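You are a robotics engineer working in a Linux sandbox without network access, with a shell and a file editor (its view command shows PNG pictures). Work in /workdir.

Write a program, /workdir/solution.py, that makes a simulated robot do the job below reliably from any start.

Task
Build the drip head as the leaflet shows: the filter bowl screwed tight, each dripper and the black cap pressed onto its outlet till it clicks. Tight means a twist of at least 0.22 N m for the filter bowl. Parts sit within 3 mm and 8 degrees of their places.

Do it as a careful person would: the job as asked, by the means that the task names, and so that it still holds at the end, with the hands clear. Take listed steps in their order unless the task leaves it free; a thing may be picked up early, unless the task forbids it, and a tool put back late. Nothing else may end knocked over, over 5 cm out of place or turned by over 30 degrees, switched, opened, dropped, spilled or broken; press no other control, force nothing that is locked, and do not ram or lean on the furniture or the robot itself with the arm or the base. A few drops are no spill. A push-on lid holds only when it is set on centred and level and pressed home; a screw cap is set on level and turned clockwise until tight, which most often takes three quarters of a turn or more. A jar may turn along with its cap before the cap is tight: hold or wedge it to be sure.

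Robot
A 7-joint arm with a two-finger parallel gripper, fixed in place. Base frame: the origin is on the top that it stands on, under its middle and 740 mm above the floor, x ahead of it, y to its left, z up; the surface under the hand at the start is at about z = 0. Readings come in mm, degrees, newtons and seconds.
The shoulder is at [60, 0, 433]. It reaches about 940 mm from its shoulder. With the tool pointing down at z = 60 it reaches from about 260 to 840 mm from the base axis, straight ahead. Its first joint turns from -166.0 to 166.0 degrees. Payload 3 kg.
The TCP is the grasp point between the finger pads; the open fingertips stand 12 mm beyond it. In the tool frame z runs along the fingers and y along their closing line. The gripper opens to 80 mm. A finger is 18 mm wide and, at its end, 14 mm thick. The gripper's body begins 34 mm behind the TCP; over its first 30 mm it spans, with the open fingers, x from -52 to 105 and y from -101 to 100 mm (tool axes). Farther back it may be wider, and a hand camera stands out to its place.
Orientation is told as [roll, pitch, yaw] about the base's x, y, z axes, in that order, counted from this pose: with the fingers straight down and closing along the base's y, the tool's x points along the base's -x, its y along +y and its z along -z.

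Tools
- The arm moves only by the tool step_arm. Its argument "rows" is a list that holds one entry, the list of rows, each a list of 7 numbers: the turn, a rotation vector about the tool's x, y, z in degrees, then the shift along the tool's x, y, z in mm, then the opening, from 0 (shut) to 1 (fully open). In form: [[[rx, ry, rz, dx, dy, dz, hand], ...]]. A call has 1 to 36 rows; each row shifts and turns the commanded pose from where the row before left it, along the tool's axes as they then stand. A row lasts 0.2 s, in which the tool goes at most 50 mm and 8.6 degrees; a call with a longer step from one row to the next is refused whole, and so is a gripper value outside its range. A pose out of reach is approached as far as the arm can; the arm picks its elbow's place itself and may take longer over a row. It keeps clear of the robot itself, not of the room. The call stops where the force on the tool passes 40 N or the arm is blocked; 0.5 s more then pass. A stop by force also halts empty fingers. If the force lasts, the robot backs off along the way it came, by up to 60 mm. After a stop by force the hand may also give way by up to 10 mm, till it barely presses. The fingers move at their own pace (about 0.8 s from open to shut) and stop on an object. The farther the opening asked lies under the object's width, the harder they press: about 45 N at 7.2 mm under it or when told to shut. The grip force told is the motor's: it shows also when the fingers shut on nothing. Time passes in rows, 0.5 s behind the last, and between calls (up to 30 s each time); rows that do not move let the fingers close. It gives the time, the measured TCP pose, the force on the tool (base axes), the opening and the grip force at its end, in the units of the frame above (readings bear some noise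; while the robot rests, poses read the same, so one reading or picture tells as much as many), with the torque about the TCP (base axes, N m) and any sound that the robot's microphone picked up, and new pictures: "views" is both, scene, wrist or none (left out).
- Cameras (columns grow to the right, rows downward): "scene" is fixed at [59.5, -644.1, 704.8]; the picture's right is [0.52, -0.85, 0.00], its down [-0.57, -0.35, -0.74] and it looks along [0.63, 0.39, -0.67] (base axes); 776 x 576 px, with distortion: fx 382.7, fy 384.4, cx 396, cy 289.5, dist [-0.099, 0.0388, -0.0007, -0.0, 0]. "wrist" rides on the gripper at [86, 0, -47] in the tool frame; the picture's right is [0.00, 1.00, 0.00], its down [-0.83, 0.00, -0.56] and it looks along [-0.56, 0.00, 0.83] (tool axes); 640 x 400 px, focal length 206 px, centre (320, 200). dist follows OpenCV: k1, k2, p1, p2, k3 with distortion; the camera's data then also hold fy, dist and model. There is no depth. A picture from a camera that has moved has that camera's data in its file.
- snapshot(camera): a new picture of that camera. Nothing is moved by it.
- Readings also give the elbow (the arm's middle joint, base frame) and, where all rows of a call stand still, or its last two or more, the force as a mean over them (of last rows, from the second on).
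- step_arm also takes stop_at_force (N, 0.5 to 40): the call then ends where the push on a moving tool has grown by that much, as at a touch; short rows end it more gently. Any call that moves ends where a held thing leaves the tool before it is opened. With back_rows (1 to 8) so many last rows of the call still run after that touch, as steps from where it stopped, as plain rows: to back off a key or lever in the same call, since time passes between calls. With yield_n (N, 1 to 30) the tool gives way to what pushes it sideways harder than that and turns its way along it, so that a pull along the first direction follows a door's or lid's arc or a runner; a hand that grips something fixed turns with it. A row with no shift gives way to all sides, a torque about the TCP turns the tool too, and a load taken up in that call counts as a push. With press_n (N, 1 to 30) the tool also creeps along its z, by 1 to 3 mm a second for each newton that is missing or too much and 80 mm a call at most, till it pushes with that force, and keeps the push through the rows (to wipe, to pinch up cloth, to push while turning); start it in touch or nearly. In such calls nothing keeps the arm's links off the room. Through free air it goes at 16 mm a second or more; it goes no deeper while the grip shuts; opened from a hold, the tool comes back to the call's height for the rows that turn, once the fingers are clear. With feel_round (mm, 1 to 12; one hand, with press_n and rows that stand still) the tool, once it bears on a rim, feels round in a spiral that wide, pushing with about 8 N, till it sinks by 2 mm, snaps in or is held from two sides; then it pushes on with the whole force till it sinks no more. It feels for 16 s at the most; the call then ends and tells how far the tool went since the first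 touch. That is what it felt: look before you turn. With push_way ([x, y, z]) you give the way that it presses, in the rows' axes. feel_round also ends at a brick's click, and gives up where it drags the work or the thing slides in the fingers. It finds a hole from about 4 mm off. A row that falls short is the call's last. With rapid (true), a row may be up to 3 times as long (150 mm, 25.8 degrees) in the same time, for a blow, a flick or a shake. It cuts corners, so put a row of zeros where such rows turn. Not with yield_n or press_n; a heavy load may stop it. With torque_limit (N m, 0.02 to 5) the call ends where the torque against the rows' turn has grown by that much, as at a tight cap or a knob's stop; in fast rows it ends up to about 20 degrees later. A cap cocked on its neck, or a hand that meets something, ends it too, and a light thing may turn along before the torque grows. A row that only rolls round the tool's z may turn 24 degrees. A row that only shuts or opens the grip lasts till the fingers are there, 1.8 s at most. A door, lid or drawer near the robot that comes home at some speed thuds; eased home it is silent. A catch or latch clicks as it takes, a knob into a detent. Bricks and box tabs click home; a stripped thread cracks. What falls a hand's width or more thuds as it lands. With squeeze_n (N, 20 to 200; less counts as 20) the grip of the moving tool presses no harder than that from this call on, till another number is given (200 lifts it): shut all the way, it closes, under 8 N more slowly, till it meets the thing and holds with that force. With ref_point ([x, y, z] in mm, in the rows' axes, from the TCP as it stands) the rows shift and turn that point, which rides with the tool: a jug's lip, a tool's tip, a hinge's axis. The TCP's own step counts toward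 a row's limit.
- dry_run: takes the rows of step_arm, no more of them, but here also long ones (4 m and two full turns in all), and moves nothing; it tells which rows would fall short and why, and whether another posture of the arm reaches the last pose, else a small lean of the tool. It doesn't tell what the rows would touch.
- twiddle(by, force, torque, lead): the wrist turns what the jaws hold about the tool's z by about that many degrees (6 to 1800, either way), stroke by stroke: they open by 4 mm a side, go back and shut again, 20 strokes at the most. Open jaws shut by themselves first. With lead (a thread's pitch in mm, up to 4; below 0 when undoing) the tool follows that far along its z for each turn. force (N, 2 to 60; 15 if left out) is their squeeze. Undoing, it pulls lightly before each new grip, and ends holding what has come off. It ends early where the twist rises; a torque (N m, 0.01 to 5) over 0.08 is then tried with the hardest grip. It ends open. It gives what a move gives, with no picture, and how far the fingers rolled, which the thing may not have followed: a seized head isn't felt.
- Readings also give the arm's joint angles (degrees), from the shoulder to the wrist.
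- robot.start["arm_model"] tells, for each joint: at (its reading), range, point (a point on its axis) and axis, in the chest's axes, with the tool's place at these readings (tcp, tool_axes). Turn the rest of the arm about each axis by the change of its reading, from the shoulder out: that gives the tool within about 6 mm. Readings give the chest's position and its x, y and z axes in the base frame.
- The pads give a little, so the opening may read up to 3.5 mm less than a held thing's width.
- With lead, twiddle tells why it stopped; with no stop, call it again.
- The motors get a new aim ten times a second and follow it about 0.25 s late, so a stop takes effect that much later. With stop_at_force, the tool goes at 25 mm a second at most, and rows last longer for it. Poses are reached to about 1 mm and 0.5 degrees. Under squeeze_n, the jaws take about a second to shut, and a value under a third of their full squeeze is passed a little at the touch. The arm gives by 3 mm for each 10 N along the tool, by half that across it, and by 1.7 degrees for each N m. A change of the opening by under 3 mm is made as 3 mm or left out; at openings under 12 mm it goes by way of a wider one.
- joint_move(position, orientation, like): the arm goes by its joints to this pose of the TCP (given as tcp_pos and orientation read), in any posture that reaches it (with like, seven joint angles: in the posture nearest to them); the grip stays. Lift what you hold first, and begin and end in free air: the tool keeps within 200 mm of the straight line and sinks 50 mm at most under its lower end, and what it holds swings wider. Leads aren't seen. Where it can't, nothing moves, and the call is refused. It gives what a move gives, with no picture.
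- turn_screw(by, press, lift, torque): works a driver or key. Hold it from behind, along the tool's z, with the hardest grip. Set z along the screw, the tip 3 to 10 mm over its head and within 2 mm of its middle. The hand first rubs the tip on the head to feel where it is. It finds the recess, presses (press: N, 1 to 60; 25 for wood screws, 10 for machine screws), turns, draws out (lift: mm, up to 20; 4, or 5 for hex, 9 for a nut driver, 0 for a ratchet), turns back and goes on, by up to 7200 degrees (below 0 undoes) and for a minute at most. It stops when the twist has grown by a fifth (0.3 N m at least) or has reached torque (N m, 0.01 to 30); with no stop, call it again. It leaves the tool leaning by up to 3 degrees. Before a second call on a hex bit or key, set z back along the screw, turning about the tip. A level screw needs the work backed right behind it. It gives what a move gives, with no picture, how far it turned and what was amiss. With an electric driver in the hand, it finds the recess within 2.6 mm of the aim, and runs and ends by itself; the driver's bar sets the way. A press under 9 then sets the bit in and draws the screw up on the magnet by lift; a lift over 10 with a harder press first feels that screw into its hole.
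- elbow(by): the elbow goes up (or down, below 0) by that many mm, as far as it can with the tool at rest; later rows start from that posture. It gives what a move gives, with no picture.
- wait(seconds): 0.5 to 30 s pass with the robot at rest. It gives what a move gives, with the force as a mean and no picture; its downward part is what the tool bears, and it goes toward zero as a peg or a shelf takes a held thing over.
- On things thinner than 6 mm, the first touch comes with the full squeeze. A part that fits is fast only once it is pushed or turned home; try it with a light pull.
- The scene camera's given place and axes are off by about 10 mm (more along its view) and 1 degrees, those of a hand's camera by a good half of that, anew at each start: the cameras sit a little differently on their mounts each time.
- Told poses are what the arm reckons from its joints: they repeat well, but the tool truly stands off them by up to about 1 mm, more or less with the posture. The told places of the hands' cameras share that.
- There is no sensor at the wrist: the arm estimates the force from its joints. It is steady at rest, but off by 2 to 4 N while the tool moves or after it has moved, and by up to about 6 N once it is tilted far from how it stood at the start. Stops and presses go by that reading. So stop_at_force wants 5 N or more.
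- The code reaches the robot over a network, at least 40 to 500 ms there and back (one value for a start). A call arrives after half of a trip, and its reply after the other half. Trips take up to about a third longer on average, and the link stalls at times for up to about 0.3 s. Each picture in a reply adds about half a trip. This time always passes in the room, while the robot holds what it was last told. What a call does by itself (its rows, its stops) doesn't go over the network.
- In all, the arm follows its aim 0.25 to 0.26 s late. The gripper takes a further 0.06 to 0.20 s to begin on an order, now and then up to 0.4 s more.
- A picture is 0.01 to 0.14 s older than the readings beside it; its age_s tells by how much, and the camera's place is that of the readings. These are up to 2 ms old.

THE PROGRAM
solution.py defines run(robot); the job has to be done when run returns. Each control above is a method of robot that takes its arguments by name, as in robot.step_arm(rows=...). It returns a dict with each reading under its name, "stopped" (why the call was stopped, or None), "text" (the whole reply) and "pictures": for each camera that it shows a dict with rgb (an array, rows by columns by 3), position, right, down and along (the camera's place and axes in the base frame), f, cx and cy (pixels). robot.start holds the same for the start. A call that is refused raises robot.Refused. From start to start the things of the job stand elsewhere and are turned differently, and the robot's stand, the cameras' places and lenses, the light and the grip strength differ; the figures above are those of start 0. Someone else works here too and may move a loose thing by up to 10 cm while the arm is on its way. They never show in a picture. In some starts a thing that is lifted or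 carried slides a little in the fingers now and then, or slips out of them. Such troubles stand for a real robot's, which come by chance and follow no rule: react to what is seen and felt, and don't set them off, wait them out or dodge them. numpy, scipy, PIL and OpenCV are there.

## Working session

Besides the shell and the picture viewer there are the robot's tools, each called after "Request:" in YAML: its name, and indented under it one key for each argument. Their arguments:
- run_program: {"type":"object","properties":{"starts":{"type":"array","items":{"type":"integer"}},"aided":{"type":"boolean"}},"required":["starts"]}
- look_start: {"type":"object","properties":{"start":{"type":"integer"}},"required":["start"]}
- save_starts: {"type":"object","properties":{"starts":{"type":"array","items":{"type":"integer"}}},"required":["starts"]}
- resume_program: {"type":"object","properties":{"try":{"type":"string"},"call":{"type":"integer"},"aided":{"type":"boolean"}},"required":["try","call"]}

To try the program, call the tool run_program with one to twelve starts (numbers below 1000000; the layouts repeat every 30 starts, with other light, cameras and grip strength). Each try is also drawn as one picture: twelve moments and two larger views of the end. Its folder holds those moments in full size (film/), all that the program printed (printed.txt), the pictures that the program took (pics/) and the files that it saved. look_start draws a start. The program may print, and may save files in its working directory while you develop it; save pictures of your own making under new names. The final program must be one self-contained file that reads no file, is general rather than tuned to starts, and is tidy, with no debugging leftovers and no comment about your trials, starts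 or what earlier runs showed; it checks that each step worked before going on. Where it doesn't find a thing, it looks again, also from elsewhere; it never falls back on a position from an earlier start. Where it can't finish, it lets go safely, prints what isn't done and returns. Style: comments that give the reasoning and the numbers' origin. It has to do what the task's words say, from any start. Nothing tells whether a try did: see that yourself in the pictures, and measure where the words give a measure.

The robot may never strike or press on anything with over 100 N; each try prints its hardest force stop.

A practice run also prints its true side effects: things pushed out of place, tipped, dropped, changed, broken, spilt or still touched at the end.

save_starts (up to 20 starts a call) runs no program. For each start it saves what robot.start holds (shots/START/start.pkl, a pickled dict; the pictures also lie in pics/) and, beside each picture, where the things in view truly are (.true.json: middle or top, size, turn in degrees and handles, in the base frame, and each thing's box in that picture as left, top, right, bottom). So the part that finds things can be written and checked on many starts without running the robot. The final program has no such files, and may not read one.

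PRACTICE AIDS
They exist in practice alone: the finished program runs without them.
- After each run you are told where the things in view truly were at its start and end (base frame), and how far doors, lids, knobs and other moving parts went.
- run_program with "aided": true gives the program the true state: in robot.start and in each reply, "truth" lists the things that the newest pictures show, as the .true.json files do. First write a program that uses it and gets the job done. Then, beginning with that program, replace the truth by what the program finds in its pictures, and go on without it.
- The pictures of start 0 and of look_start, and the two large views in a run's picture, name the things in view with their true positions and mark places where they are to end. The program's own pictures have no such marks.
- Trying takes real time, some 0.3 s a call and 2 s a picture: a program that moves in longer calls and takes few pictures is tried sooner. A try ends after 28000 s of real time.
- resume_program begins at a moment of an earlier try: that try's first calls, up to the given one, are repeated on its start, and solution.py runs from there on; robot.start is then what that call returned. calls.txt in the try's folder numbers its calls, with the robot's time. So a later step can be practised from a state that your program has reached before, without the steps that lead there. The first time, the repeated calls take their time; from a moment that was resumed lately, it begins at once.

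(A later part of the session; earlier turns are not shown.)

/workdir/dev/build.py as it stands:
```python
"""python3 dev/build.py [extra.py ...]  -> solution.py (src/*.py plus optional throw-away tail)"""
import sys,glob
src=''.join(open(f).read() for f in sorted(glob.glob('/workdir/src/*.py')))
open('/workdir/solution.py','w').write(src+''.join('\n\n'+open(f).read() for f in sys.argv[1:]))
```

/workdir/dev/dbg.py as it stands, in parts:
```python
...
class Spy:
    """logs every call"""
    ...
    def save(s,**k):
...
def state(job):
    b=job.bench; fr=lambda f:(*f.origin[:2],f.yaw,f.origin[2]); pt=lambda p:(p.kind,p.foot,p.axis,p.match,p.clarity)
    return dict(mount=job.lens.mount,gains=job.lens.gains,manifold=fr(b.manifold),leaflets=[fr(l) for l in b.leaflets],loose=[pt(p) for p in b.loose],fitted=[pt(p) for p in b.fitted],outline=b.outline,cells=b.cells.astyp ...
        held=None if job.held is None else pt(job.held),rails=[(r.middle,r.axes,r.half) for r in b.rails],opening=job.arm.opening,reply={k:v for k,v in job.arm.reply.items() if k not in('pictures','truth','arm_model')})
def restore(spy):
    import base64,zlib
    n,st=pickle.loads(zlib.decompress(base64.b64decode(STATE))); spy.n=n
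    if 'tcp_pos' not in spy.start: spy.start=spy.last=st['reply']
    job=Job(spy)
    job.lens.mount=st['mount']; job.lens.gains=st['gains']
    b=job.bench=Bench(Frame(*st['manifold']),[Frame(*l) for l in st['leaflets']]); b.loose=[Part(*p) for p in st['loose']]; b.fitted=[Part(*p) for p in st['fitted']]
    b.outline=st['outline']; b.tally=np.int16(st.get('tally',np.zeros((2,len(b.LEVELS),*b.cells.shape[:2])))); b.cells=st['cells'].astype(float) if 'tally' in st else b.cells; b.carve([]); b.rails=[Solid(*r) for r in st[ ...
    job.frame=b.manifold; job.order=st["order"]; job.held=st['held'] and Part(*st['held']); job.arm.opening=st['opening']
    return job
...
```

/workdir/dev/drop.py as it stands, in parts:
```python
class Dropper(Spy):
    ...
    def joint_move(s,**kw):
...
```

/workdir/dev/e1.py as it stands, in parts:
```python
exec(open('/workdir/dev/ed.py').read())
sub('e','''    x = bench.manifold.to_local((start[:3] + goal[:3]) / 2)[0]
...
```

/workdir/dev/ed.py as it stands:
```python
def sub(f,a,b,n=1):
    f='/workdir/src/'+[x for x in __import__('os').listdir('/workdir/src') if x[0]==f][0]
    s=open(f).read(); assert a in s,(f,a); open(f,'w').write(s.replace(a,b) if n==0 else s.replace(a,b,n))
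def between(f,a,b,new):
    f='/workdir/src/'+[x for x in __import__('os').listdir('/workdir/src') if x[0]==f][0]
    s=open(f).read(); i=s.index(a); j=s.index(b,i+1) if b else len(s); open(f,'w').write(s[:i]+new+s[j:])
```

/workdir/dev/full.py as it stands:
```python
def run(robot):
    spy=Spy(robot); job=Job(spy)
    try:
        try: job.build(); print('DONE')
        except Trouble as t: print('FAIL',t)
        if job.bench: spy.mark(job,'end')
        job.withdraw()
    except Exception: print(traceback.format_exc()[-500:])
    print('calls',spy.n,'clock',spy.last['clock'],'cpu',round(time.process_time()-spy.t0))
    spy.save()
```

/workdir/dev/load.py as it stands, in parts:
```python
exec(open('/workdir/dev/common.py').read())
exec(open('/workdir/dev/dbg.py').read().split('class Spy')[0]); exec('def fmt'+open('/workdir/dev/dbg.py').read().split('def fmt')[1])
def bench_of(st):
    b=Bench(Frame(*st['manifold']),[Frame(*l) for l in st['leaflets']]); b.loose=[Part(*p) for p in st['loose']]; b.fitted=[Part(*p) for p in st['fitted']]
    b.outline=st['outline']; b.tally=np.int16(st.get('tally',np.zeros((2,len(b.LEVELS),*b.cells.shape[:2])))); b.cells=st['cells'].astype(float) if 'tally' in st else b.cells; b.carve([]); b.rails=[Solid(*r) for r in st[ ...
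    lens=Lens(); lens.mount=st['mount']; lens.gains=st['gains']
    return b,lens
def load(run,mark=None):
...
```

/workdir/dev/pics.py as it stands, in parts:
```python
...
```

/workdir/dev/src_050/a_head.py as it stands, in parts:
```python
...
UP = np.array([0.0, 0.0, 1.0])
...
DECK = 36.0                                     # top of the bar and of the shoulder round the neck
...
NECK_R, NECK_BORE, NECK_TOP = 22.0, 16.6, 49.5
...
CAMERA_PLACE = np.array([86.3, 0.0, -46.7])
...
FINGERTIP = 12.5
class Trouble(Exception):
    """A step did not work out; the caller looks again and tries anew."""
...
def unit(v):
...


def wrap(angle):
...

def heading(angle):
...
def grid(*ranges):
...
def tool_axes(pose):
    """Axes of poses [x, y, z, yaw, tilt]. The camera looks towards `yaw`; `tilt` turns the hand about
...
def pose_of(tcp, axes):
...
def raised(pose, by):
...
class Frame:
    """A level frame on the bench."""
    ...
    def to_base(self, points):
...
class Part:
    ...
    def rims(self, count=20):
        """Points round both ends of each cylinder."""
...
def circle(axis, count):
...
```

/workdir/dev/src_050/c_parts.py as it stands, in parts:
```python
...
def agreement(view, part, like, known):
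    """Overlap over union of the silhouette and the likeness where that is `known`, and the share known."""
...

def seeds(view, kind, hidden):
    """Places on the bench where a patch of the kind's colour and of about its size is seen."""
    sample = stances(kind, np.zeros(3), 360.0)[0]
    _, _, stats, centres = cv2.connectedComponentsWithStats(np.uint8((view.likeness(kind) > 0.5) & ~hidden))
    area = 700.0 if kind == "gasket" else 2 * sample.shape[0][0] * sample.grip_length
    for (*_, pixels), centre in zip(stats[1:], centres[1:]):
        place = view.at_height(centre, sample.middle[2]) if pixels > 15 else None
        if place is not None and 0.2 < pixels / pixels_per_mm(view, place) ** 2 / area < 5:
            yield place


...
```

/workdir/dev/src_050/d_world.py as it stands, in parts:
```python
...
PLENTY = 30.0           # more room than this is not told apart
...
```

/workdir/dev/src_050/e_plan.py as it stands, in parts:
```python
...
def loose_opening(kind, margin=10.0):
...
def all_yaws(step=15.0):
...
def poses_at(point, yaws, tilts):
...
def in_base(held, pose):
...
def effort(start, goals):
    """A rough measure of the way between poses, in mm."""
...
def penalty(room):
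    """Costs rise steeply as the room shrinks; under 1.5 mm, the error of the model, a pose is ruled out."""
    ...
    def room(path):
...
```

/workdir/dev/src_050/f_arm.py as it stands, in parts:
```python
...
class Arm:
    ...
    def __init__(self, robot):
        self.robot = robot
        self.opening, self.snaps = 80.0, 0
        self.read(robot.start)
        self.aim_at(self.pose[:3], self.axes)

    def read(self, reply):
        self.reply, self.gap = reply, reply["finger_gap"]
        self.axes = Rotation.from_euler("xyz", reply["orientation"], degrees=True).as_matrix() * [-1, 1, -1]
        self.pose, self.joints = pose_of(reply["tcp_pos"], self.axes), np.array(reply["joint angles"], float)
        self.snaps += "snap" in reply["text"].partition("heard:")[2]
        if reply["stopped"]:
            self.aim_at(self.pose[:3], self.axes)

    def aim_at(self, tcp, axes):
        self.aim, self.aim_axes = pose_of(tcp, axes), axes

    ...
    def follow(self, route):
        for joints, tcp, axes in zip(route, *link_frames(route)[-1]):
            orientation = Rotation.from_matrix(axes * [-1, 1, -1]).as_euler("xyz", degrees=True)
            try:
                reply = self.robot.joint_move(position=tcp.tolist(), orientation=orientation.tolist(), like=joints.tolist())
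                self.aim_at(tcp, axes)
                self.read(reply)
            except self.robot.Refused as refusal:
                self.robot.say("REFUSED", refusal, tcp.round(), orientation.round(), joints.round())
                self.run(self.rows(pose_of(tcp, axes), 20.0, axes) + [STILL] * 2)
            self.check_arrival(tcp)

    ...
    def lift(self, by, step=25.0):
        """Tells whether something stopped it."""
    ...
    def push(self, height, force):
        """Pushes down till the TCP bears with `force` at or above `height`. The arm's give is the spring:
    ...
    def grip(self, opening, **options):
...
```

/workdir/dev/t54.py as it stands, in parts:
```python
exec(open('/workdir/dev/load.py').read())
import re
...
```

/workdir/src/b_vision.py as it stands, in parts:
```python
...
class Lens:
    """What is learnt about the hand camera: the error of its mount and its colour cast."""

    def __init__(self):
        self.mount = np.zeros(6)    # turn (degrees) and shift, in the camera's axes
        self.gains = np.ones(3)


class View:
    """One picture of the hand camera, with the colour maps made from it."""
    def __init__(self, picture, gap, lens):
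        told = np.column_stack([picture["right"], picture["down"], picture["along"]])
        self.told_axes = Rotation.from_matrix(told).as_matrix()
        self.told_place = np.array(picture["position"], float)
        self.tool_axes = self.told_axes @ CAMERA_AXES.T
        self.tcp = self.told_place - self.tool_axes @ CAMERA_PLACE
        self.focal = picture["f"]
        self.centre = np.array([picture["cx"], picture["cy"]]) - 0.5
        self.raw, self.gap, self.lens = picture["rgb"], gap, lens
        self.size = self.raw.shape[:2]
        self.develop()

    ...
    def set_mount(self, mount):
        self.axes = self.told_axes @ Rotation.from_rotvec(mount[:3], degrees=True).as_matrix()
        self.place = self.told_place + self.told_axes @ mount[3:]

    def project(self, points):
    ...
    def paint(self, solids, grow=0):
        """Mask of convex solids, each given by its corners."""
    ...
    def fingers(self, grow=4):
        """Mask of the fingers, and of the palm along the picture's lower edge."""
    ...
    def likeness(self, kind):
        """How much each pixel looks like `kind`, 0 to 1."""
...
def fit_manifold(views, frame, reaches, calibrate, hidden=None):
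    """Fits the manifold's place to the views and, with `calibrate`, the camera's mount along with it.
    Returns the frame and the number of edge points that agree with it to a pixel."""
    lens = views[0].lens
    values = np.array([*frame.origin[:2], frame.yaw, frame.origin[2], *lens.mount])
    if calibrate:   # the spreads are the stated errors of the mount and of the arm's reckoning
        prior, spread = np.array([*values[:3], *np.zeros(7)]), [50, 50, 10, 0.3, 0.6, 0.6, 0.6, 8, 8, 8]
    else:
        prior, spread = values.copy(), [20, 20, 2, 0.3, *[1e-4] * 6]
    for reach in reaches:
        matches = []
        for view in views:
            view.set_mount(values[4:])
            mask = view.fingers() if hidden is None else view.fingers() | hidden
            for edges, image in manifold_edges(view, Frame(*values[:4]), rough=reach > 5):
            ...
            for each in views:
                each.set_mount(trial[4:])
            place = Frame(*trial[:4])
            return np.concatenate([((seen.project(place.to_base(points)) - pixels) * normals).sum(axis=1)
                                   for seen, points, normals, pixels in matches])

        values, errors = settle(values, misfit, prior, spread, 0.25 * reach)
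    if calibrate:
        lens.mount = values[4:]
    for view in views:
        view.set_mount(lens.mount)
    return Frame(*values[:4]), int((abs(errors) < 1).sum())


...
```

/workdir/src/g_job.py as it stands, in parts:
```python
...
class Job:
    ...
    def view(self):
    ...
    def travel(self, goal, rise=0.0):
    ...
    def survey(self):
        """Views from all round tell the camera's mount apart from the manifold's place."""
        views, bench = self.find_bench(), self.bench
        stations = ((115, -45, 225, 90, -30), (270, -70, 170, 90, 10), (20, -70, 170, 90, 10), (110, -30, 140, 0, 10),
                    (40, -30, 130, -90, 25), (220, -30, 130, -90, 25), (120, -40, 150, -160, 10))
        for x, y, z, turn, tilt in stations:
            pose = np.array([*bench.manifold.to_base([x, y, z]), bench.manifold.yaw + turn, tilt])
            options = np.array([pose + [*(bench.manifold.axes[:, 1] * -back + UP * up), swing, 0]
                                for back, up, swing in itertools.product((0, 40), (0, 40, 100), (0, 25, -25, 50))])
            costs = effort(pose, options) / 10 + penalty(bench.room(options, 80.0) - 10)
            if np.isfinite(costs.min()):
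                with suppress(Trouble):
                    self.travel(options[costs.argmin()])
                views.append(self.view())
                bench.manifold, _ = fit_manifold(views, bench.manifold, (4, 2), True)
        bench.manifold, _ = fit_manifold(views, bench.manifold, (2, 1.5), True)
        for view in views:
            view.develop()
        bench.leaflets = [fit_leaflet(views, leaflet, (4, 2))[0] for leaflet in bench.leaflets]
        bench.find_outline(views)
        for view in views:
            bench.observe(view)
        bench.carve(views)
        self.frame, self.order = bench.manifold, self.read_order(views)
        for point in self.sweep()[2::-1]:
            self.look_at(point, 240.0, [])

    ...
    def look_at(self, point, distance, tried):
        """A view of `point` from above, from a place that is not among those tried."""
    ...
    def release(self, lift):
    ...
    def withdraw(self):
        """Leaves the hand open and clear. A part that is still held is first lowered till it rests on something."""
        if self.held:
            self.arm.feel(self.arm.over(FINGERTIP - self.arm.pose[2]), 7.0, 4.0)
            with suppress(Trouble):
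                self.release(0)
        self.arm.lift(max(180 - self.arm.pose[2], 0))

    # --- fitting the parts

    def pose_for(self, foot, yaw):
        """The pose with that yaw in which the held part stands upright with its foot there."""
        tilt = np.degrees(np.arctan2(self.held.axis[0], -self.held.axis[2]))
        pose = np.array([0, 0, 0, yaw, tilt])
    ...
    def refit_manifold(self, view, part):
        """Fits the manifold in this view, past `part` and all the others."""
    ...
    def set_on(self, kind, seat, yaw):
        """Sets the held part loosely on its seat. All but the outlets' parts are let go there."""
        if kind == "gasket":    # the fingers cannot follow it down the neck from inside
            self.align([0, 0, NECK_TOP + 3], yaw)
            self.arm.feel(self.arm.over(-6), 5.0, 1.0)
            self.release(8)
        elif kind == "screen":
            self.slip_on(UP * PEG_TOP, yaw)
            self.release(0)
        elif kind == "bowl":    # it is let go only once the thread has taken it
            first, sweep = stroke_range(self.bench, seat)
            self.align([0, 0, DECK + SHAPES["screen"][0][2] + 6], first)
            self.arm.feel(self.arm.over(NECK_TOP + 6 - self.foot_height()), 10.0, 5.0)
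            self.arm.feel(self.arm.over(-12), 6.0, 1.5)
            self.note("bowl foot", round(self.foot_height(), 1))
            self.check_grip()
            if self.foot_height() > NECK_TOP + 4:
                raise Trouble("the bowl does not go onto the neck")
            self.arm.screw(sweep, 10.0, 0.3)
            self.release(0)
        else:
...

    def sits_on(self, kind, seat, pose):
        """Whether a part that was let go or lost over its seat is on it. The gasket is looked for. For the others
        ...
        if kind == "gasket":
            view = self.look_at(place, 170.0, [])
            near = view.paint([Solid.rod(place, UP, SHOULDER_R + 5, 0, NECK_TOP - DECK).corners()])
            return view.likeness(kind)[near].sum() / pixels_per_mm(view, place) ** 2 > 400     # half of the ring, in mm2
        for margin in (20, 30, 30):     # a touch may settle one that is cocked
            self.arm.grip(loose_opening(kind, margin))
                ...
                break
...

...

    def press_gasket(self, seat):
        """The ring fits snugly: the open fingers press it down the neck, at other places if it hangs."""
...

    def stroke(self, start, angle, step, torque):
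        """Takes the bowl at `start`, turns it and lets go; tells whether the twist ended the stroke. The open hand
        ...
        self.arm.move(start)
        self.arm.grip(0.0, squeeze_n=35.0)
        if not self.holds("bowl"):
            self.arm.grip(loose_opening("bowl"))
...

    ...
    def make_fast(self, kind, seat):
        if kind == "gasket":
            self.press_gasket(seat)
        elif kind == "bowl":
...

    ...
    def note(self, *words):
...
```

```bash
cd /workdir; cat > /tmp/e.py <<'EOF'
exec(open('/workdir/dev/ed.py').read())
sub('b','''    """What is learnt about the hand camera: the error of its mount and its colour cast."""''','''    """What is learnt about the hand camera: the errors of its mount and of its told height, and its colour cast."""''')
sub('b','''        self.gains = np.ones(3)
''','''        self.level = 0.0            # the bench's z as the arm reckons it; all heights count from there
        self.gains = np.ones(3)
''')
sub('b','''        self.tcp = self.told_place - self.tool_axes @ CAMERA_PLACE
''','')
sub('b','''        self.place = self.told_place + self.told_axes @ mount[3:]
''','''        nominal = self.told_place - UP * self.lens.level
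        self.place, self.tcp = nominal + self.told_axes @ mount[3:], nominal - self.tool_axes @ CAMERA_PLACE
''')
sub('b','''the camera's mount along with it.''','''the camera's errors along with it.''')
sub('b','''np.array([*values[:3], *np.zeros(7)]), [50, 50, 10, 0.3, 0.6,''','''np.array([*values[:3], -lens.level, *np.zeros(6)]), [50, 50, 10, 1, 0.6,''')
sub('b','''        lens.mount = values[4:]
''','''        lens.mount, lens.level, values[3] = values[4:], lens.level + values[3], 0.0
''')
sub('f','''        self.opening, self.snaps = 80.0, 0
''','''        self.opening, self.snaps, self.level = 80.0, 0, 0.0
''')
sub('f','''        self.pose, self.joints = pose_of(reply["tcp_pos"], self.axes), np.array(reply["joint angles"], float)
''','''        self.pose = pose_of(reply["tcp_pos"] - UP * self.level, self.axes)
        self.joints = np.array(reply["joint angles"], float)
''')
sub('f','''    def aim_at(self, tcp, axes):''','''    def count_heights_from(self, level):
        self.pose, self.aim = (raised(pose, self.level - level) for pose in (self.pose, self.aim))
        self.level = level

    def aim_at(self, tcp, axes):''')
sub('f','''                reply = self.robot.joint_move(position=tcp.tolist(), orientation=orientation.tolist(), like=joints.tolist())
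''','''                reply = self.robot.joint_move(position=(tcp + UP * self.level).tolist(),
                                              orientation=orientation.tolist(), like=joints.tolist())
''')
sub('g','''        bench.manifold, _ = fit_manifold(views, bench.manifold, (2, 1.5), True)
''','''        bench.manifold, _ = fit_manifold(views, bench.manifold, (2, 1.5), True)
        self.arm.count_heights_from(self.lens.level)
''')
sub('g','''        self.arm.grip(0.0, squeeze_n=35.0)
''','''        for squeeze in (20.0, 35.0):    # softly first: a tight bowl does not yield to the pad that comes first
            self.arm.grip(0.0, squeeze_n=squeeze)
''')
sub('c','''def seeds(view, kind, hidden):''','''def round_the_neck(view, frame):
    """How well the view agrees with a gasket round the neck, at any height and cocked by up to 18 degrees."""
    like, free, best = view.likeness("gasket"), ~view.fingers(2), 0.0
    for height, (tilt, way) in itertools.product(np.arange(DECK, NECK_TOP + 1, 2), [(0, 0), *grid((6, 12, 18), all_yaws(30))]):
        axis = unit(UP + heading(way) * np.tan(np.radians(tilt)))
        ring = Part("gasket", frame.to_base([0, 0, height]), axis)
        neck = np.vstack([ring.middle + circle(axis, 16) * NECK_R, frame.to_base(circle(UP, 16) * NECK_R + UP * NECK_TOP)])
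        best = max(best, agreement(view, ring, like, np.float32(free & ~view.paint([neck])))[0])
    return best


def seeds(view, kind, hidden):''')
EOF
python3 /tmp/e.py; python3 - <<'EOF'
s=open('/workdir/dev/dbg.py').read()
s=s.replace("return dict(mount=job.lens.mount,","return dict(level=job.lens.level,mount=job.lens.mount,").replace("    job.lens.mount=st['mount'];","    job.lens.level=st.get('level',0.); job.arm.count_heights_from(job.lens.level); job.lens.mount=st['mount'];")
open('/workdir/dev/dbg.py','w').write(s)
s=open('/workdir/dev/load.py').read().replace("lens=Lens();","lens=Lens(); lens.level=st.get('level',0.);")
open('/workdir/dev/load.py','w').write(s)
EOF
cat > dev/t55.py <<'EOF'
exec(open('/workdir/dev/load.py').read())
D,st,b,lens=load('051_start83','hover_gasket_0'); held=Part(*st['held']); held.foot=np.array([.8,-.2,11.3])
fr=Frame(*(b.manifold.origin+[-1.1,.1,.3])[:2],b.manifold.yaw,b.manifold.origin[2]+.3)
for run in ('052_start83','053_start83','054_start83'):
    for l in pickle.load(open(f'/workdir/runs/{run}/log.pkl','rb'))['log']:
        v=View(l['pic'],l['gap'],lens); t=time.time()
        ring=in_base(held,pose_of(v.tcp,v.tool_axes))
        cl=max(agreement(v,Part('gasket',ring.foot+s*v.tool_axes[:,1]*(13.5-l['gap'])/2,ring.axis),v.likeness('gasket'),np.float32(~v.fingers(2)))[0] for s in (-1,1))
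        print(run[:3],[(t['centre'],t['tilt']) for t in l['truth'] if 'gasket' in t['name']],l['p'][2],l['gap'],round(round_the_neck(v,fr),2),round(cl,2),round(time.time()-t,1))
for i in (20,21,22,60,61): l=D['log'][i]; print(i,round(round_the_neck(View(l['pic'],l['gap'],lens),fr),2))
EOF
OMP_NUM_THREADS=1 python3 dev/t55.py
```

```text
052 [([578.0, 135.0, 54.0], 0)] 65.1 13.7 0.69 0.77 0.3
052 [([578.0, 135.0, 54.0], 0)] 65.1 13.7 0.68 0.77 0.3
052 [([578.0, 135.0, 54.0], 0)] 64.2 13.7 0.76 0.76 0.3
052 [([577.0, 130.0, 53.0], 0)] 64.2 3.0 0.51 0.77 0.3
052 [([577.0, 130.0, 61.0], 0)] 72.0 3.0 0.35 0.75 0.3
052 [([570.0, 123.0, 45.0], 36)] 71.9 47.9 0.19 0.23 0.3
052 [([570.0, 123.0, 45.0], 36)] 69.3 47.9 0.2 0.16 0.3
052 [([570.0, 123.0, 45.0], 36)] 66.1 47.9 0.22 0.12 0.3
052 [([570.0, 123.0, 45.0], 36)] 62.8 47.9 0.24 0.09 0.3
052 [([570.0, 123.0, 45.0], 36)] 60.3 47.9 0.23 0.14 0.3
052 [([570.0, 121.0, 47.0], 37)] 57.2 47.9 0.23 0.13 0.3
052 [([572.0, 120.0, 48.0], 35)] 54.9 47.9 0.24 0.12 0.3
053 [([578.0, 135.0, 54.0], 0)] 64.2 13.7 0.8 0.76 0.3
053 [([577.0, 130.0, 53.0], 0)] 64.2 3.0 0.52 0.77 0.3
053 [([578.0, 135.0, 45.0], 16)] 64.2 3.0 0.78 0.17 0.3
053 [([578.0, 135.0, 45.0], 16)] 67.4 3.0 0.81 0.11 0.3
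053 [([578.0, 135.0, 45.0], 16)] 67.4 3.0 0.82 0.11 0.3
053 [([578.0, 135.0, 45.0], 16)] 67.8 0.0 0.81 0.1 0.3
053 [([578.0, 135.0, 45.0], 15)] 67.9 16.7 0.81 0.14 0.3
053 [([578.0, 135.0, 45.0], 15)] 67.8 9.9 0.81 0.14 0.3
054 [([578.0, 135.0, 54.0], 0)] 64.2 13.7 0.8 0.76 0.3
054 [([577.0, 130.0, 53.0], 0)] 64.2 3.0 0.52 0.77 0.3
054 [([577.0, 136.0, 49.0], 7)] 64.2 10.3 0.85 0.6 0.3
054 [([577.0, 136.0, 49.0], 7)] 64.1 2.3 0.85 0.34 0.3
054 [([577.0, 136.0, 49.0], 7)] 64.2 10.3 0.85 0.59 0.3
054 [([577.0, 136.0, 49.0], 7)] 64.1 2.3 0.85 0.33 0.3
054 [([577.0, 136.0, 49.0], 7)] 89.5 2.3 0.86 0.09 0.2
20 0.17
21 0.2
22 0.24
60 0.83
61 0.82
```

```bash
cd /workdir; cat > /tmp/e.py <<'EOF'
exec(open('/workdir/dev/ed.py').read())
sub('g','''            self.release(8)
''','''            self.release(0)
            for _ in range(3):  # rubber that clings to a finger is rubbed off by working the jaws
                if round_the_neck(self.view(), self.frame) > 0.6:
                    break
                self.arm.grip(loose_opening(kind, 3))
                self.arm.grip(loose_opening(kind))
            self.arm.lift(26)
''')
between('g','''            view = self.look_at(place, 170.0, [])
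''','''        for margin in (20, 30, 30):''','''            return self.gasket_seen(self.look_at(place, 170.0, []))
''')
sub('g','''    def sits_on(self, kind, seat, pose):''','''    def gasket_seen(self, view):
        """Whether the gasket is round the neck: then some 0.8 of its silhouette agrees, otherwise under 0.4."""
        self.refit_manifold(view, Part("gasket", self.frame.to_base(UP * DECK), UP))
        self.note("on neck", round(round_the_neck(view, self.frame), 2))
        return round_the_neck(view, self.frame) > 0.5

    def sits_on(self, kind, seat, pose):''')
between('g','    def press_gasket(self, seat):','    def stroke(self','''    def press_gasket(self):
        """The ring fits snugly: the open fingers press it down the neck, at other places if it hangs.
        The last millimetre or two may be left to the bowl."""
        opening, lowest, yaw = 2 * NECK_R + 4, DECK + 4 + FINGERTIP, self.arm.pose[3]
        poses = poses_at(self.frame.to_base([0, 0, lowest]), yaw + all_yaws(), (0,))
        costs = penalty(np.maximum(self.bench.room(poses, opening), [PLENTY, 0, 0, 0]))
        there = self.gasket_seen(self.view())
        for turn, force, allowed in ((0, 25.0, 1.0), (0, 32.0, 1.0), (90, 32.0, 1.5), (45, 32.0, 2.0), (135, 32.0, 2.0)):
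            if not there:
                raise Trouble("the gasket is not round the neck")
            askew = abs(wrap(2 * (poses[:, 3] - yaw - turn))) / 2
            pose = poses[np.argmin(costs + askew + effort(self.arm.pose, poses) / 20)]
            pose[:3] = self.frame.to_base([0, 0, lowest])
            self.arm.grip(opening)
            self.travel(pose, 16)
            self.arm.push(lowest, force)
            proud = self.arm.pose[2] - lowest
            self.arm.grip(opening + 5)      # or the pads catch on the neck on their way up
            self.arm.lift(26)
            self.note("gasket proud", round(proud, 1), round(self.lens.level, 1))
            there = self.gasket_seen(self.view())
            if there and proud < allowed:
                return
        raise Trouble("the gasket does not lie flat round the neck")

''')
sub('g','self.press_gasket(seat)','self.press_gasket()')
EOF
python3 /tmp/e.py; cat > dev/t56.py <<'EOF'
exec(open('/workdir/dev/load.py').read())
D,st,b,lens=load('051_start83','hover_gasket_0')
for i in list(range(25,31))+list(range(65,85)):
    l=D['log'][i]; v=View(l['pic'],l['gap'],lens)
    fr,_=fit_manifold([v],b.manifold,(3,2),False,v.paint(Part('gasket',b.manifold.to_base(UP*DECK),UP).rims(),2))
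    print(i,round(round_the_neck(v,fr),2),end='; ')
EOF
OMP_NUM_THREADS=1 python3 dev/t56.py; sed -n 60,385p src/e_plan.py
```

```text
25 0.1; 26 0.14; 27 0.23; 28 0.19; 29 0.22; 30 0.18; 65 0.43; 66 0.71; 67 0.78; 68 0.77; 69 0.85; 70 0.86; 71 0.25; 72 0.69; 73 0.8; 74 0.83; 75 0.86; 76 0.75; 77 0.94; 78 0.0; 79 0.78; 80 0.0; 81 0.0; 82 0.72; 83 0.81; 84 0.84; def penalty(room):
    """Costs rise steeply as the room shrinks; under 1.5 mm, the error of the model, a pose is ruled out."""
    return np.where(room > 1.5, (200 / np.clip(room, 1.5, 20) - 10) * [0.4, 1, 1, 0.6], np.inf).sum(axis=-1)


def cheapest(costs, extra, batch=150, most=3000):
    """The index and the total of the cheapest candidate. `extra(indices)` gives the costs that take long
    to compute; they are asked for only while they can matter."""
    order = np.argsort(costs)[:most]
    best, least = None, np.inf
    for indices in (order[start:start + batch] for start in range(0, len(order), batch)):
        if costs[indices[0]] >= least - 1:
            break
        totals = costs[indices] + extra(indices)
        if totals.min() < least:
            best, least = indices[totals.argmin()], totals.min()
    return best, least


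def find_route(bench, joints, goal, rise, gap, held=None):
    """Postures from the present one to a pose `rise` over `goal`, with the elbow placed for the way down: direct,
    or straight up, across and straight down. The hand turns either on the way or at one place of it. A held part
    goes low and in short strides, which are slow: if it slips, it does not fly far."""
    solids, start = bench.obstacles(), pose_of(*(row[0] for row in link_frames(joints)[-1]))
    last = bench.posture(goal[None], solids)[0][0]
    if np.isnan(last).any():
        raise Trouble("a place is out of reach")
    goal, last = raised(goal, rise), risen(last, rise)
    open_bench = [bench.manifold.to_base([np.clip(bench.manifold.to_local(pose[:3])[0], -50, 300), -90, 0])
                  for pose in ((start + goal) / 2, goal)]
    ways = [[start, goal], [goal], [start]]
    for place, keep in itertools.product((start[:3], goal[:3], *open_bench), (1, 0)):
        ways.append([start, *(np.array([*place, end[3], end[4] * keep]) for end in (start, goal)), goal])
    routes = [np.array([start, goal])]
    for way, lift in itertools.product(ways, (0, 20, 45, 80, 130, 200, 300)):
        route = np.array([start, *([*pose[:2], max(start[2], goal[2]) + lift, *pose[3:]] for pose in way), goal])
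        routes.append(route[np.append(effort(route[:-1], route[1:]) > 3, True) | (np.arange(len(route)) == 0)])
    routes.sort(key=lambda route: (effort(route[:-1], route[1:]) + 30).sum() + 4 * (held is not None) * route[:, 2].max())
    solids = solids + [Solid.box(bench.manifold, (-500, -500, -50), (900, 500, -8))]    # the bench, nearly

    def room(path):
        return np.hstack([bench.hand_room(*link_frames(path)[-1], gap, solids, held), bench.arm_room(path, solids)])

    best, most = None, -11.5
    for route in routes:
        corners = np.vstack([joints, bench.posture(route[1:], solids)[0][:-1], last])
        if np.isnan(corners).any():
            continue
        knots = np.vstack([joint_line(a, b, 350.0 if held is None else 45.0) for a, b in zip(corners, corners[1:])])
        path = np.vstack([np.linspace(a, b, int(abs(b - a).max() / 4 + abs(b - a)[:4].max() / 3) + 2)
                          for a, b in zip([joints, *knots], knots)])
        rooms = room(path)
        # Near its ends a route cannot have more room than they have.
        swept = np.linalg.norm(np.diff(placed(HAND[:22:10], *link_frames(path)[-1]), axis=0), axis=-1).max(axis=1)
        gone = np.append(0, swept.cumsum())[:, None]
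        wanted = np.minimum(rooms[0] + gone / 12, rooms[-1] + (gone[-1] - gone) / 12) - 1
        spare = (rooms - np.minimum(wanted, [16, 16, 12, 6])).min()
        if spare >= 0:
            return knots
        if spare > most + 1.5:      # a longer route has to be clearly better
            best, most = knots, spare
    if best is None:
        raise Trouble("no clear route")
    return best


def find_lookout(bench, start, point, gap, distance, avoid=()):
    """A pose whose camera sees `point` from steeply above, past the fingers, and not from a place to avoid."""
    leans = [UP] + [unit(UP + heading(angle) * 0.4) for angle in np.arange(0.0, 360.0, 60.0)]
    eyes = np.array([point + lean * distance * farther for lean in leans for farther in (1.0, 1.3, 1.7)])
    poses = np.vstack([poses_at(eye, all_yaws(30.0), (-15, 0, 15, 30)) for eye in eyes])
    eyes, axes = poses[:, :3].copy(), tool_axes(poses)
    poses[:, :3] -= axes @ CAMERA_PLACE
    sight = unit(point - eyes)
    right, down, _ = np.einsum("ni,nij->jn", sight, axes @ CAMERA_AXES)
    screened = nearest(bench.fixtures() + bench.sheets(), point + (eyes - point)[:, None] * np.linspace(0.1, 1, 16)[:, None])
    costs = (effort(start, poses) / 40 + np.linalg.norm(eyes - point, axis=1) / 8 + 100 * (1 + sight[:, 2])
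             + 20 * np.hypot(right, down + 0.2) + 40 * (screened.min(axis=1) < 12)
             + 100 * sum(np.linalg.norm(eyes - place, axis=1) < 60 for place in avoid))
    costs[(down < -0.6) | (down > 0.1)] = np.inf
    index, _ = cheapest(costs, lambda i: 2 * penalty(bench.room(poses[i], gap) - 10))
    if index is None:
        raise Trouble("no place to look from")
    return poses[index]


@dataclass
class Move:
    """One pick and one set-down, to "mount", "turn" or "shift" a part."""
    cost: float = np.inf
    grasp: np.ndarray = None
    gap: float = 0.0
    put: np.ndarray = None
    purpose: str = ""

    def __lt__(self, other):
        return self.cost < other.cost


def best_grasps(bench, start, part, grasps, costs, spans, count):
    """The cheapest few of the grasps, each as (cost, grasp, opening). `spans` tell how wide the part is between
    the open jaws; the more they open beyond that, the more error is forgiven."""
    costs = costs + effort(start, grasps) / 100 + 80 * sum(effort(missed, grasps) < 45 for missed in bench.missed)
    palm = placed(HAND, grasps[:, :3], tool_axes(grasps))
    neighbours = [solid for other in bench.loose if other is not part for solid in part_solids(other)]
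    way_up = part_spheres(part)[:, :3] + UP * np.array([15, 30])[:, None, None]
    able = (nearest(part_solids(part), palm, HAND[:, 3]).min(axis=1) > 3) & (nearest(neighbours, way_up).min() > -1)
    found, spans = [], np.broadcast_to(spans, len(grasps))
    for span, (margin, extra) in itertools.product(np.unique(spans[able]), ((14, 0), (7, 12))):
        gap = 0.0 if part.kind == "gasket" and not part.askew else span + margin
        these = np.flatnonzero(able & (spans == span))
        if gap <= 80:
            room = np.min([bench.room(grasps[these], opening, part) for opening in {gap, gap or SPREAD}], axis=0)
            totals = costs[these] + extra + penalty(room)
            found += [(total, grasps[i], gap) for total, i in zip(totals, these) if np.isfinite(total)]
    return sorted(found, key=lambda entry: entry[0])[:count]


def grip_height(kind):
    """How far from its foot a part is gripped. The fingertips then stay off the manifold, and the palm,
    34 mm behind the TCP, off the part. The gasket stands proud of the fingertips, so that the neck can take it."""
    return {"gasket": FINGERTIP + 1.2, "screen": 46.0, "bowl": 54.0}.get(kind, 16.0)


def upright_grasps(part, tilts=(0, 10, -10, 20, -20, 30, -30, 40)):
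    """Grasps of a part that stands on either end."""
    height = part.middle[2] - part.grip_length / 2 + grip_height(part.kind)
    grasps = poses_at([*part.middle[:2], height], all_yaws(), (0, 3, 6, 9) if part.kind == "gasket" else tilts)
    grasps[:, 2] = np.maximum(height, lowest_tcp(grasps[:, 4]))
    return grasps[grasps[:, 2] < height + 3]


def plan_mount(bench, start, part, seat):
    """Takes an upright part to its seat, with the one tilt that suits both places best."""
    grasps, best = upright_grasps(part), Move()
    if part.kind == "bowl":         # it is screwed on about the fingers' axis
        grasps = grasps[grasps[:, 4] == 0]
    elif part.kind == "gasket":     # it is let go at the top of the neck
        seat = seat + UP * (NECK_TOP + 3 - DECK)
    puts = poses_at(seat + UP * grip_height(part.kind), bench.manifold.yaw + all_yaws(), np.unique(grasps[:, 4]))
    put_costs = penalty(bench.room(puts, loose_opening(part.kind), part) + [3, 0, 0, 0])
    put_costs -= np.min(put_costs, initial=1e3)
    leaning = abs(grasps[:, 4]) * (4.0 if part.kind == "gasket" else 0.4)   # its shallow grip bears little tilt
    for cost, grasp, gap in best_grasps(bench, start, part, grasps, leaning, width(part.kind), None):
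        totals = np.where(puts[:, 4] == grasp[4], cost + put_costs + effort(grasp, puts) / 50, np.inf)
        best = min(best, Move(totals.min(), grasp, gap, puts[totals.argmin()], "mount"))
    return best


def free_spots(bench, part, shunned=None):
    """Places to set a part down, with their costs: far from other things and from the bench's edge, in easy
    reach, near where it is, and outside a `shunned` circle (middle, radius)."""
    spots = bench.manifold.to_base(grid(range(-140, 420, 28), range(-225, -50, 25), (0,)))
    clear = np.full(len(spots), 100.0)
    for solid in bench.obstacles(part):
        clear = np.minimum(clear, solid.distance(spots + UP * 8) - part.shape[0][0])
    edge = bench.inside(spots) - part.shape[0][0]
    reach = np.hypot(*(spots - SHOULDER)[:, :2].T)
    costs = (np.maximum(60 - clear, 0) / 2 + np.maximum(90 - edge, 0) / 3 + np.maximum(reach - 660, 0) / 8
             + np.linalg.norm(spots - part.middle, axis=1) / 40)
    if shunned:
        costs += 100 * (np.hypot(*(spots - shunned[0])[:, :2].T) < shunned[1])
    good = np.flatnonzero((clear > 20) & (edge > 35) & (reach < 745))
    good = good[np.argsort(costs[good])[:40]]
    return spots[good], costs[good]


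def set_down(held, spot, yaw, tilt):
    """The pose that sets the held part on the bench at `spot`, and the height from which it is left to fall."""
    pose = np.array([0, 0, 0, yaw, tilt], float)
    part = in_base(held, pose)
    pose[:3] = resting(part.kind, spot, part.axis).foot - part.foot
    fall = max(lowest_tcp(tilt) - pose[2], 0)
    return raised(pose, fall), fall


def plan_put(bench, part, grasp, tilts, spots, spot_costs, yaws=None):
    """The cheapest set-down among the spots for each (tilt, cost); `yaws` may name one yaw for each spot."""
    held = in_tool(part, grasp)
    puts, costs = [np.zeros((0, 5))], [np.zeros(0)]
    for tilt, cost in tilts:
        over_origin, fall = set_down(held, np.zeros(3), 0.0, tilt)
        index, yaw = np.arange(len(spots)), yaws
        if yaws is None:
            index, yaw = np.repeat(index, len(all_yaws(20.0))), np.tile(all_yaws(20.0), len(spots))
        place = spots[index] + heading(yaw) * over_origin[0] + heading(yaw + 90) * over_origin[1] + UP * over_origin[2]
        puts.append(np.column_stack([place, yaw, np.full(len(yaw), tilt)]))
        costs.append(spot_costs[index] + cost + 3 * fall + effort(grasp, puts[-1]) / 60)
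    puts, costs = np.vstack(puts), np.concatenate(costs)
    index, cost = cheapest(costs, lambda i: penalty(bench.room(puts[i], loose_opening(part.kind), part) - 2))
    return (None if index is None else puts[index]), cost


def squared(part, grasp):
    """The part once the jaws have shut on it."""
    if abs(part.axis[2]) > 0.5 or part.kind == "gasket":
        return part
    turn = rotation("z", wrap(4 * (grasp[3] - bearing(part.axis))) / 4)[0]
    return Part(part.kind, grasp[:3] + turn @ (part.foot - grasp[:3]), turn @ part.axis)


def lying_grasps(part, along, tilts, skew=0.0):
    """Grasps of a lying part, `along` its axis from the foot, with the jaws square to it but for a skew."""
    point = part.foot + part.axis * along
    grasps = poses_at(point, bearing(part.axis) + skew + np.array([0, 180]), tilts)
    grasps[:, 2] = np.maximum(point[2], lowest_tcp(grasps[:, 4]))
    return grasps[grasps[:, 2] < point[2] + 7]


def end_grasps(part, along, tilts):
    """Grasps with the wrist leaning over a lying part's top end, from which it can be turned upright."""
    grasps = lying_grasps(part, along, tilts)
    return grasps[heading(grasps[:, 3]) @ part.axis * grasps[:, 4] > 0]


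def turned_tilts(part, grasp, goal):
    """Tilts that bring the part's axis to within 20 degrees of the elevation `goal`, with their costs; a part
    that leans less than that settles by itself. A tall one tips over sooner."""
    tilts = np.arange(-54.0, 53.0, 2.0)
    axis = tool_axes(poses_at(np.zeros(3), [0.0], tilts)) @ in_tool(part, grasp).axis
    lean = abs(np.degrees(np.arcsin(np.clip(axis[:, 2], -1, 1))) - goal) * part.grip_length / width(part.kind)
    costs = lean * 0.7 + np.maximum(tilts - 46, 0) + 3 * np.maximum(lowest_tcp(tilts) - grip_height(part.kind), 0)
    return [(tilts[i], lean[i] * 0.7) for i in np.argsort(costs)[:5:2] if lean[i] < 20]


def plan_turn(bench, start, part, grasps, goal):
    """Picks a part and sets it down with its axis at the elevation `goal`."""
    (spots, spot_costs), best = free_spots(bench, part), Move()
    for cost, grasp, gap in best_grasps(bench, start, part, grasps, 0, width(part.kind) if goal else girth(part.kind), 6):
        if cost < best.cost:
            put, more = plan_put(bench, part, grasp, turned_tilts(part, grasp, goal), spots, spot_costs)
            best = min(best, Move(cost + more, grasp, gap, put, "turn"))
    return best


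def ring_grasps(ring, out, slope):
    """Grasps `out` from the gasket's middle, with the jaws closing along a spoke that rises by less than `slope`."""
    spokes = circle(ring.axis, 36)
    return np.vstack([poses_at(ring.middle + spoke * out + UP * 6.3, bearing(run) + np.array([0, 180]), (0, 15, -15, 30))
                      for spoke, run in zip(spokes, np.cross(UP, spokes)) if -0.3 < spoke[2] < slope])


def loose_grasps(part):
    """Grasps that need only serve to move a part, with their costs and spans. They may be shallow, off its
    middle, or askew: the jaws then turn it square as they shut, or take a short part by its ends."""
    if part.kind == "gasket" and part.askew:
        groups = [(ring_grasps(part, GASKET_BORE + 2.5, 1.0), 0.0, 8.0), (ring_grasps(part, 0.0, 0.3), 20.0, girth("gasket"))]
    elif abs(part.axis[2]) > 0.9:
        groups = [(upright_grasps(part), 0.0, width(part.kind))]
    else:
        tilts, groups = (0, 10, -10, 20, -20, 30, -30, 34, 38, -38, 45), []
        short, middle = part.grip_length < 30, part.grip_length / 2 + 2
        for along, skew in itertools.product((middle, part.grip_length * 0.2, part.grip_length * 0.8), range(-45, 120, 15)):
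            off = abs(wrap(2 * skew)) / 2
            if off <= (15 if along != middle else 90 if short else 30):
                across = 2 * max(radius for radius, low, high in part.shape if low - 9 < along < high + 9)
                span = across / np.cos(np.radians(min(off, 30))) + 18 * np.tan(np.radians(min(off, 30)))
                cost = np.interp(off, (0, 15, 30, 45, 60, 90), (0, 8, 25, 70, 70, 45)) + 15 * (along != middle)
                groups.append((lying_grasps(part, along, tilts, skew), cost, round(span)))
    rises = (0,) if part.kind == "gasket" and not part.askew else (0, 3, 6)
    rows = [(*raised(grasp, rise), cost + 4 * rise + 0.2 * abs(grasp[4]), span)
            for grasps, cost, span in groups for grasp in grasps for rise in rises if grasp[2] + rise >= lowest_tcp(grasp[4])]
    if part.shape is DRIPPER and not part.upright:      # at the end of the reach, the pads' corners take its nozzle
        rows += [(*grasp, 120.0, width(part.kind)) for grasp in end_grasps(part, part.grip_length + 15.5, (30, 38, -30))]
    return np.array(rows)[:, :5], *np.array(rows)[:, 5:].T


def plan_shift(bench, start, part, shunned=None):
    """Carries a part that is cramped, far away or badly turned to where the next move will be easy."""
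    (spots, spot_costs), headings, best = free_spots(bench, part, shunned), None, Move()
    (grasps, costs, spans), found = loose_grasps(part), []
    for aside in (0, 4, -4, 7.5, -7.5):     # where it must, the edge of the pads will do
        found = found or best_grasps(bench, start, part, grasps + np.pad(heading(grasps[:, 3]), ((0, 0), (0, 2))) * aside,
                                     costs + 10 * abs(aside), spans, 5)
    for cost, grasp, gap in found:
        if headings is None and abs(part.axis[2]) < 0.5:
            spots, spot_costs, headings = raising_places(bench, part, spots, spot_costs)
        if cost < best.cost:
            gripped = squared(part, grasp)
            yaws = None if headings is None else wrap(headings + grasp[3] - bearing(gripped.axis))
            put, more = plan_put(bench, gripped, grasp, [(grasp[4], 0.0)], spots, spot_costs, yaws)
            best = min(best, Move(cost + more, grasp, gap, put, "shift"))
    return best


def raising_places(bench, part, spots, spot_costs):
    """Spots and headings at which a lying part can be taken to raise it, even if it ends 10 degrees off."""
    headings = np.arange(0.0, 360.0, 10.0)
    places, costs = [], []
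    for spot, spot_cost in zip(spots, spot_costs):
        grasps = poses_at(spot + UP * max(part.middle[2], lowest_tcp(45.0)), headings, (45,))
        grasps[:, :3] += heading(headings) * (grip_height(part.kind) - part.grip_length / 2)
        room = bench.room(grasps, width(part.kind) + 14, part)
        cost = penalty(np.min([room, np.roll(room, 1, axis=0), np.roll(room, -1, axis=0)], axis=0) - 3) + spot_cost
        places += [(*spot, angle) for angle in headings[np.isfinite(cost)]]
        costs += list(cost[np.isfinite(cost)])
    places = np.reshape(places, (-1, 4))
    return places[:, :3], np.array(costs), places[:, 3]


def plan_move(bench, start, part, seat, shifts=0):
    """The next move for a part. A detour counts as 35, and more with each one already made."""
    if part.askew:
        move = Move()
    elif part.upright:
        move = plan_mount(bench, start, part, seat)
    elif part.axis[2] < -0.5:
        move = plan_turn(bench, start, part, upright_grasps(part, (50, 40, -30)), 0.0)
    else:
        move = plan_turn(bench, start, part, end_grasps(part, grip_height(part.kind) + 0.5, (35, 40, 45, 50, -34, -40)), 90.0)
    detour = 35.0 * (1 + 2 * shifts)
    if move.cost > detour + 15:
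        shift = plan_shift(bench, start, part)
        shift.cost += detour
        move = min(move, shift)
    return move


def stroke_range(bench, seat):
    """The yaw from which the hand can screw the bowl, and how far: a third of a turn if there is room."""
    point = bench.manifold.to_base(seat) + UP * grip_height("bowl")
    poses = poses_at(point, bearing(point - SHOULDER) - np.arange(-180.0, 100.0, 10.0), (0,))
    costs = penalty(np.maximum(bench.room(poses, 60.0), [PLENTY, 0, 0, 0])) + abs(poses[:, 3] - poses[:, 3].mean()) / 50
    spans = [(costs[i:i + count + 1].max() + 60 / count, poses[i, 3], 10.0 * count)
             for count in (12, 9, 6, 4) for i in range(len(poses) - count)]
    return min(spans)[1:]
```

```bash
cd /workdir; python3 dev/pics.py 051_start83 65 71 78 66; grep -n -E "snap (65|66|71|72|78|79|80)$|TROUBLE" runs/051_start83/log.txt | cut -c1-80 | sed -n 3,13p
```

```text
283:TROUBLE the gasket does not lie flat round the neck
287:#250 snap 65
289:#252 snap 66
307:TROUBLE the gasket part slipped out
313:#272 snap 71
315:#274 snap 72
331:#289 snap 78
333:#291 snap 79
335:#293 snap 80
361:TROUBLE a move ended early: the held thing left the tool; the commanded pose
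407:TROUBLE the gasket part slipped out
```

View /workdir/dev/a.png

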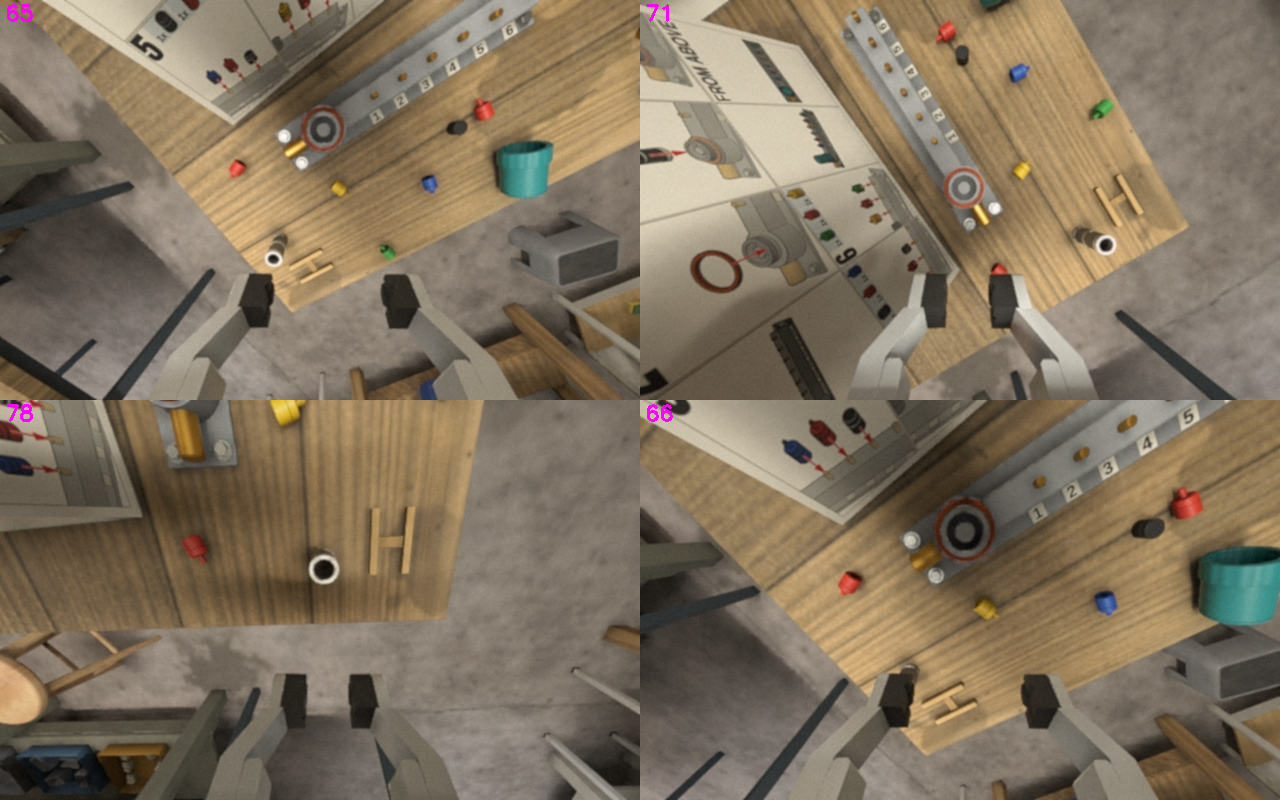

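```bash
cd /workdir; cat > /tmp/e.py <<'EOF'
exec(open('/workdir/dev/ed.py').read())
sub('g','self.gasket_seen(self.look_at(place, 170.0, []))','self.gasket_seen(self.look_at(place + UP * 20, 120.0, []))')
EOF
python3 /tmp/e.py; cat > dev/x1.py <<'EOF'
def run(robot):
    spy=Spy(robot); job=restore(spy); a=job.arm; seat=np.array([0,0,DECK])
    try:
        job.refit_manifold(job.view(),in_base(job.held,a.pose)); job.align=lambda *a:0
        job.set_on('gasket',seat,0.)
        print(job.sits_on('gasket',seat,None)); job.make_fast('gasket',seat); print('DONE')
    except Exception: print(traceback.format_exc()[-500:])
    spy.save(); print([l for l in open('log.txt').read().split('\n') if l[:1]!='#'])
EOF
python3 dev/build.py dev/dbg.py dev/st.py dev/x1.py
```

```text
(no output)
```

Request:
resume_program:
  try: "051_start83"
  call: 58
  aided: true

```text
start 83: the program ran to its end; ended at 145 s after 37 calls; force stops 0; side effects: none; picture: runs/055_start83/film.png
truly, at the start (base frame, mm): filter screen middle [702.0, -21.0, 31.0], turned -136.0 degrees; rubber gasket middle [775.0, -1.0, 12.0], turned 92.0 degrees; filter bowl middle [772.0, 360.0, 27.0], turned -11.0 degrees; blue dripper middle [735.0, 241.0, 10.0], turned 177.0 degrees; red dripper middle [563.0, -11.0, 10.0], turned 112.0 degrees; blanking cap middle [672.0, 304.0, 10.0], turned 19.0 degrees; yellow dripper middle [671.0, 116.0, 10.0], turned -157.0 degrees; red dripper middle [665.0, 343.0, 10.0], turned 6.0 degrees; green dripper middle [810.0, 132.0, 10.0], turned 16.0 degrees
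truly, at the end (base frame, mm): filter screen middle [702.0, -21.0, 31.0], turned -136.0 degrees; rubber gasket middle [579.0, 134.0, 38.0], turned 92.0 degrees; filter bowl middle [772.0, 360.0, 27.0], turned -11.0 degrees; blue dripper middle [735.0, 241.0, 10.0], turned 177.0 degrees; red dripper middle [563.0, -11.0, 10.0], turned 112.0 degrees; blanking cap middle [672.0, 304.0, 10.0], turned 19.0 degrees; yellow dripper middle [671.0, 116.0, 10.0], turned -157.0 degrees; red dripper middle [665.0, 343.0, 10.0], turned 6.0 degrees; green dripper middle [810.0, 132.0, 10.0], turned 16.0 degrees; leaflet middle [392.0, 225.0, 133.0], turned 95.0 degrees; ignition lead boot middle [162.0, 207.0, 7.0], turned 92.0 degrees; long axle sleeve middle [680.0, 555.0, 19.0], turned 92.0 degrees; ignition lead boot middle [159.0, 267.0, 7.0], turned 92.0 degrees
True
DONE
['on neck 0.81', 'on neck 0.81', 'gasket proud 1.4 0.0', 'on neck 0.76', 'gasket proud 1.5 0.0', 'on neck 0.76', 'gasket proud 1.7 0.0', 'on neck 0.84', 'gasket proud 1.6 0.0', 'on neck 0.83', '']
```

```bash
cd /workdir; python3 dev/build.py dev/dbg.py dev/full.py; rm -f runs/0[0-3]*/log.pkl
```

```text
(no output)
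```

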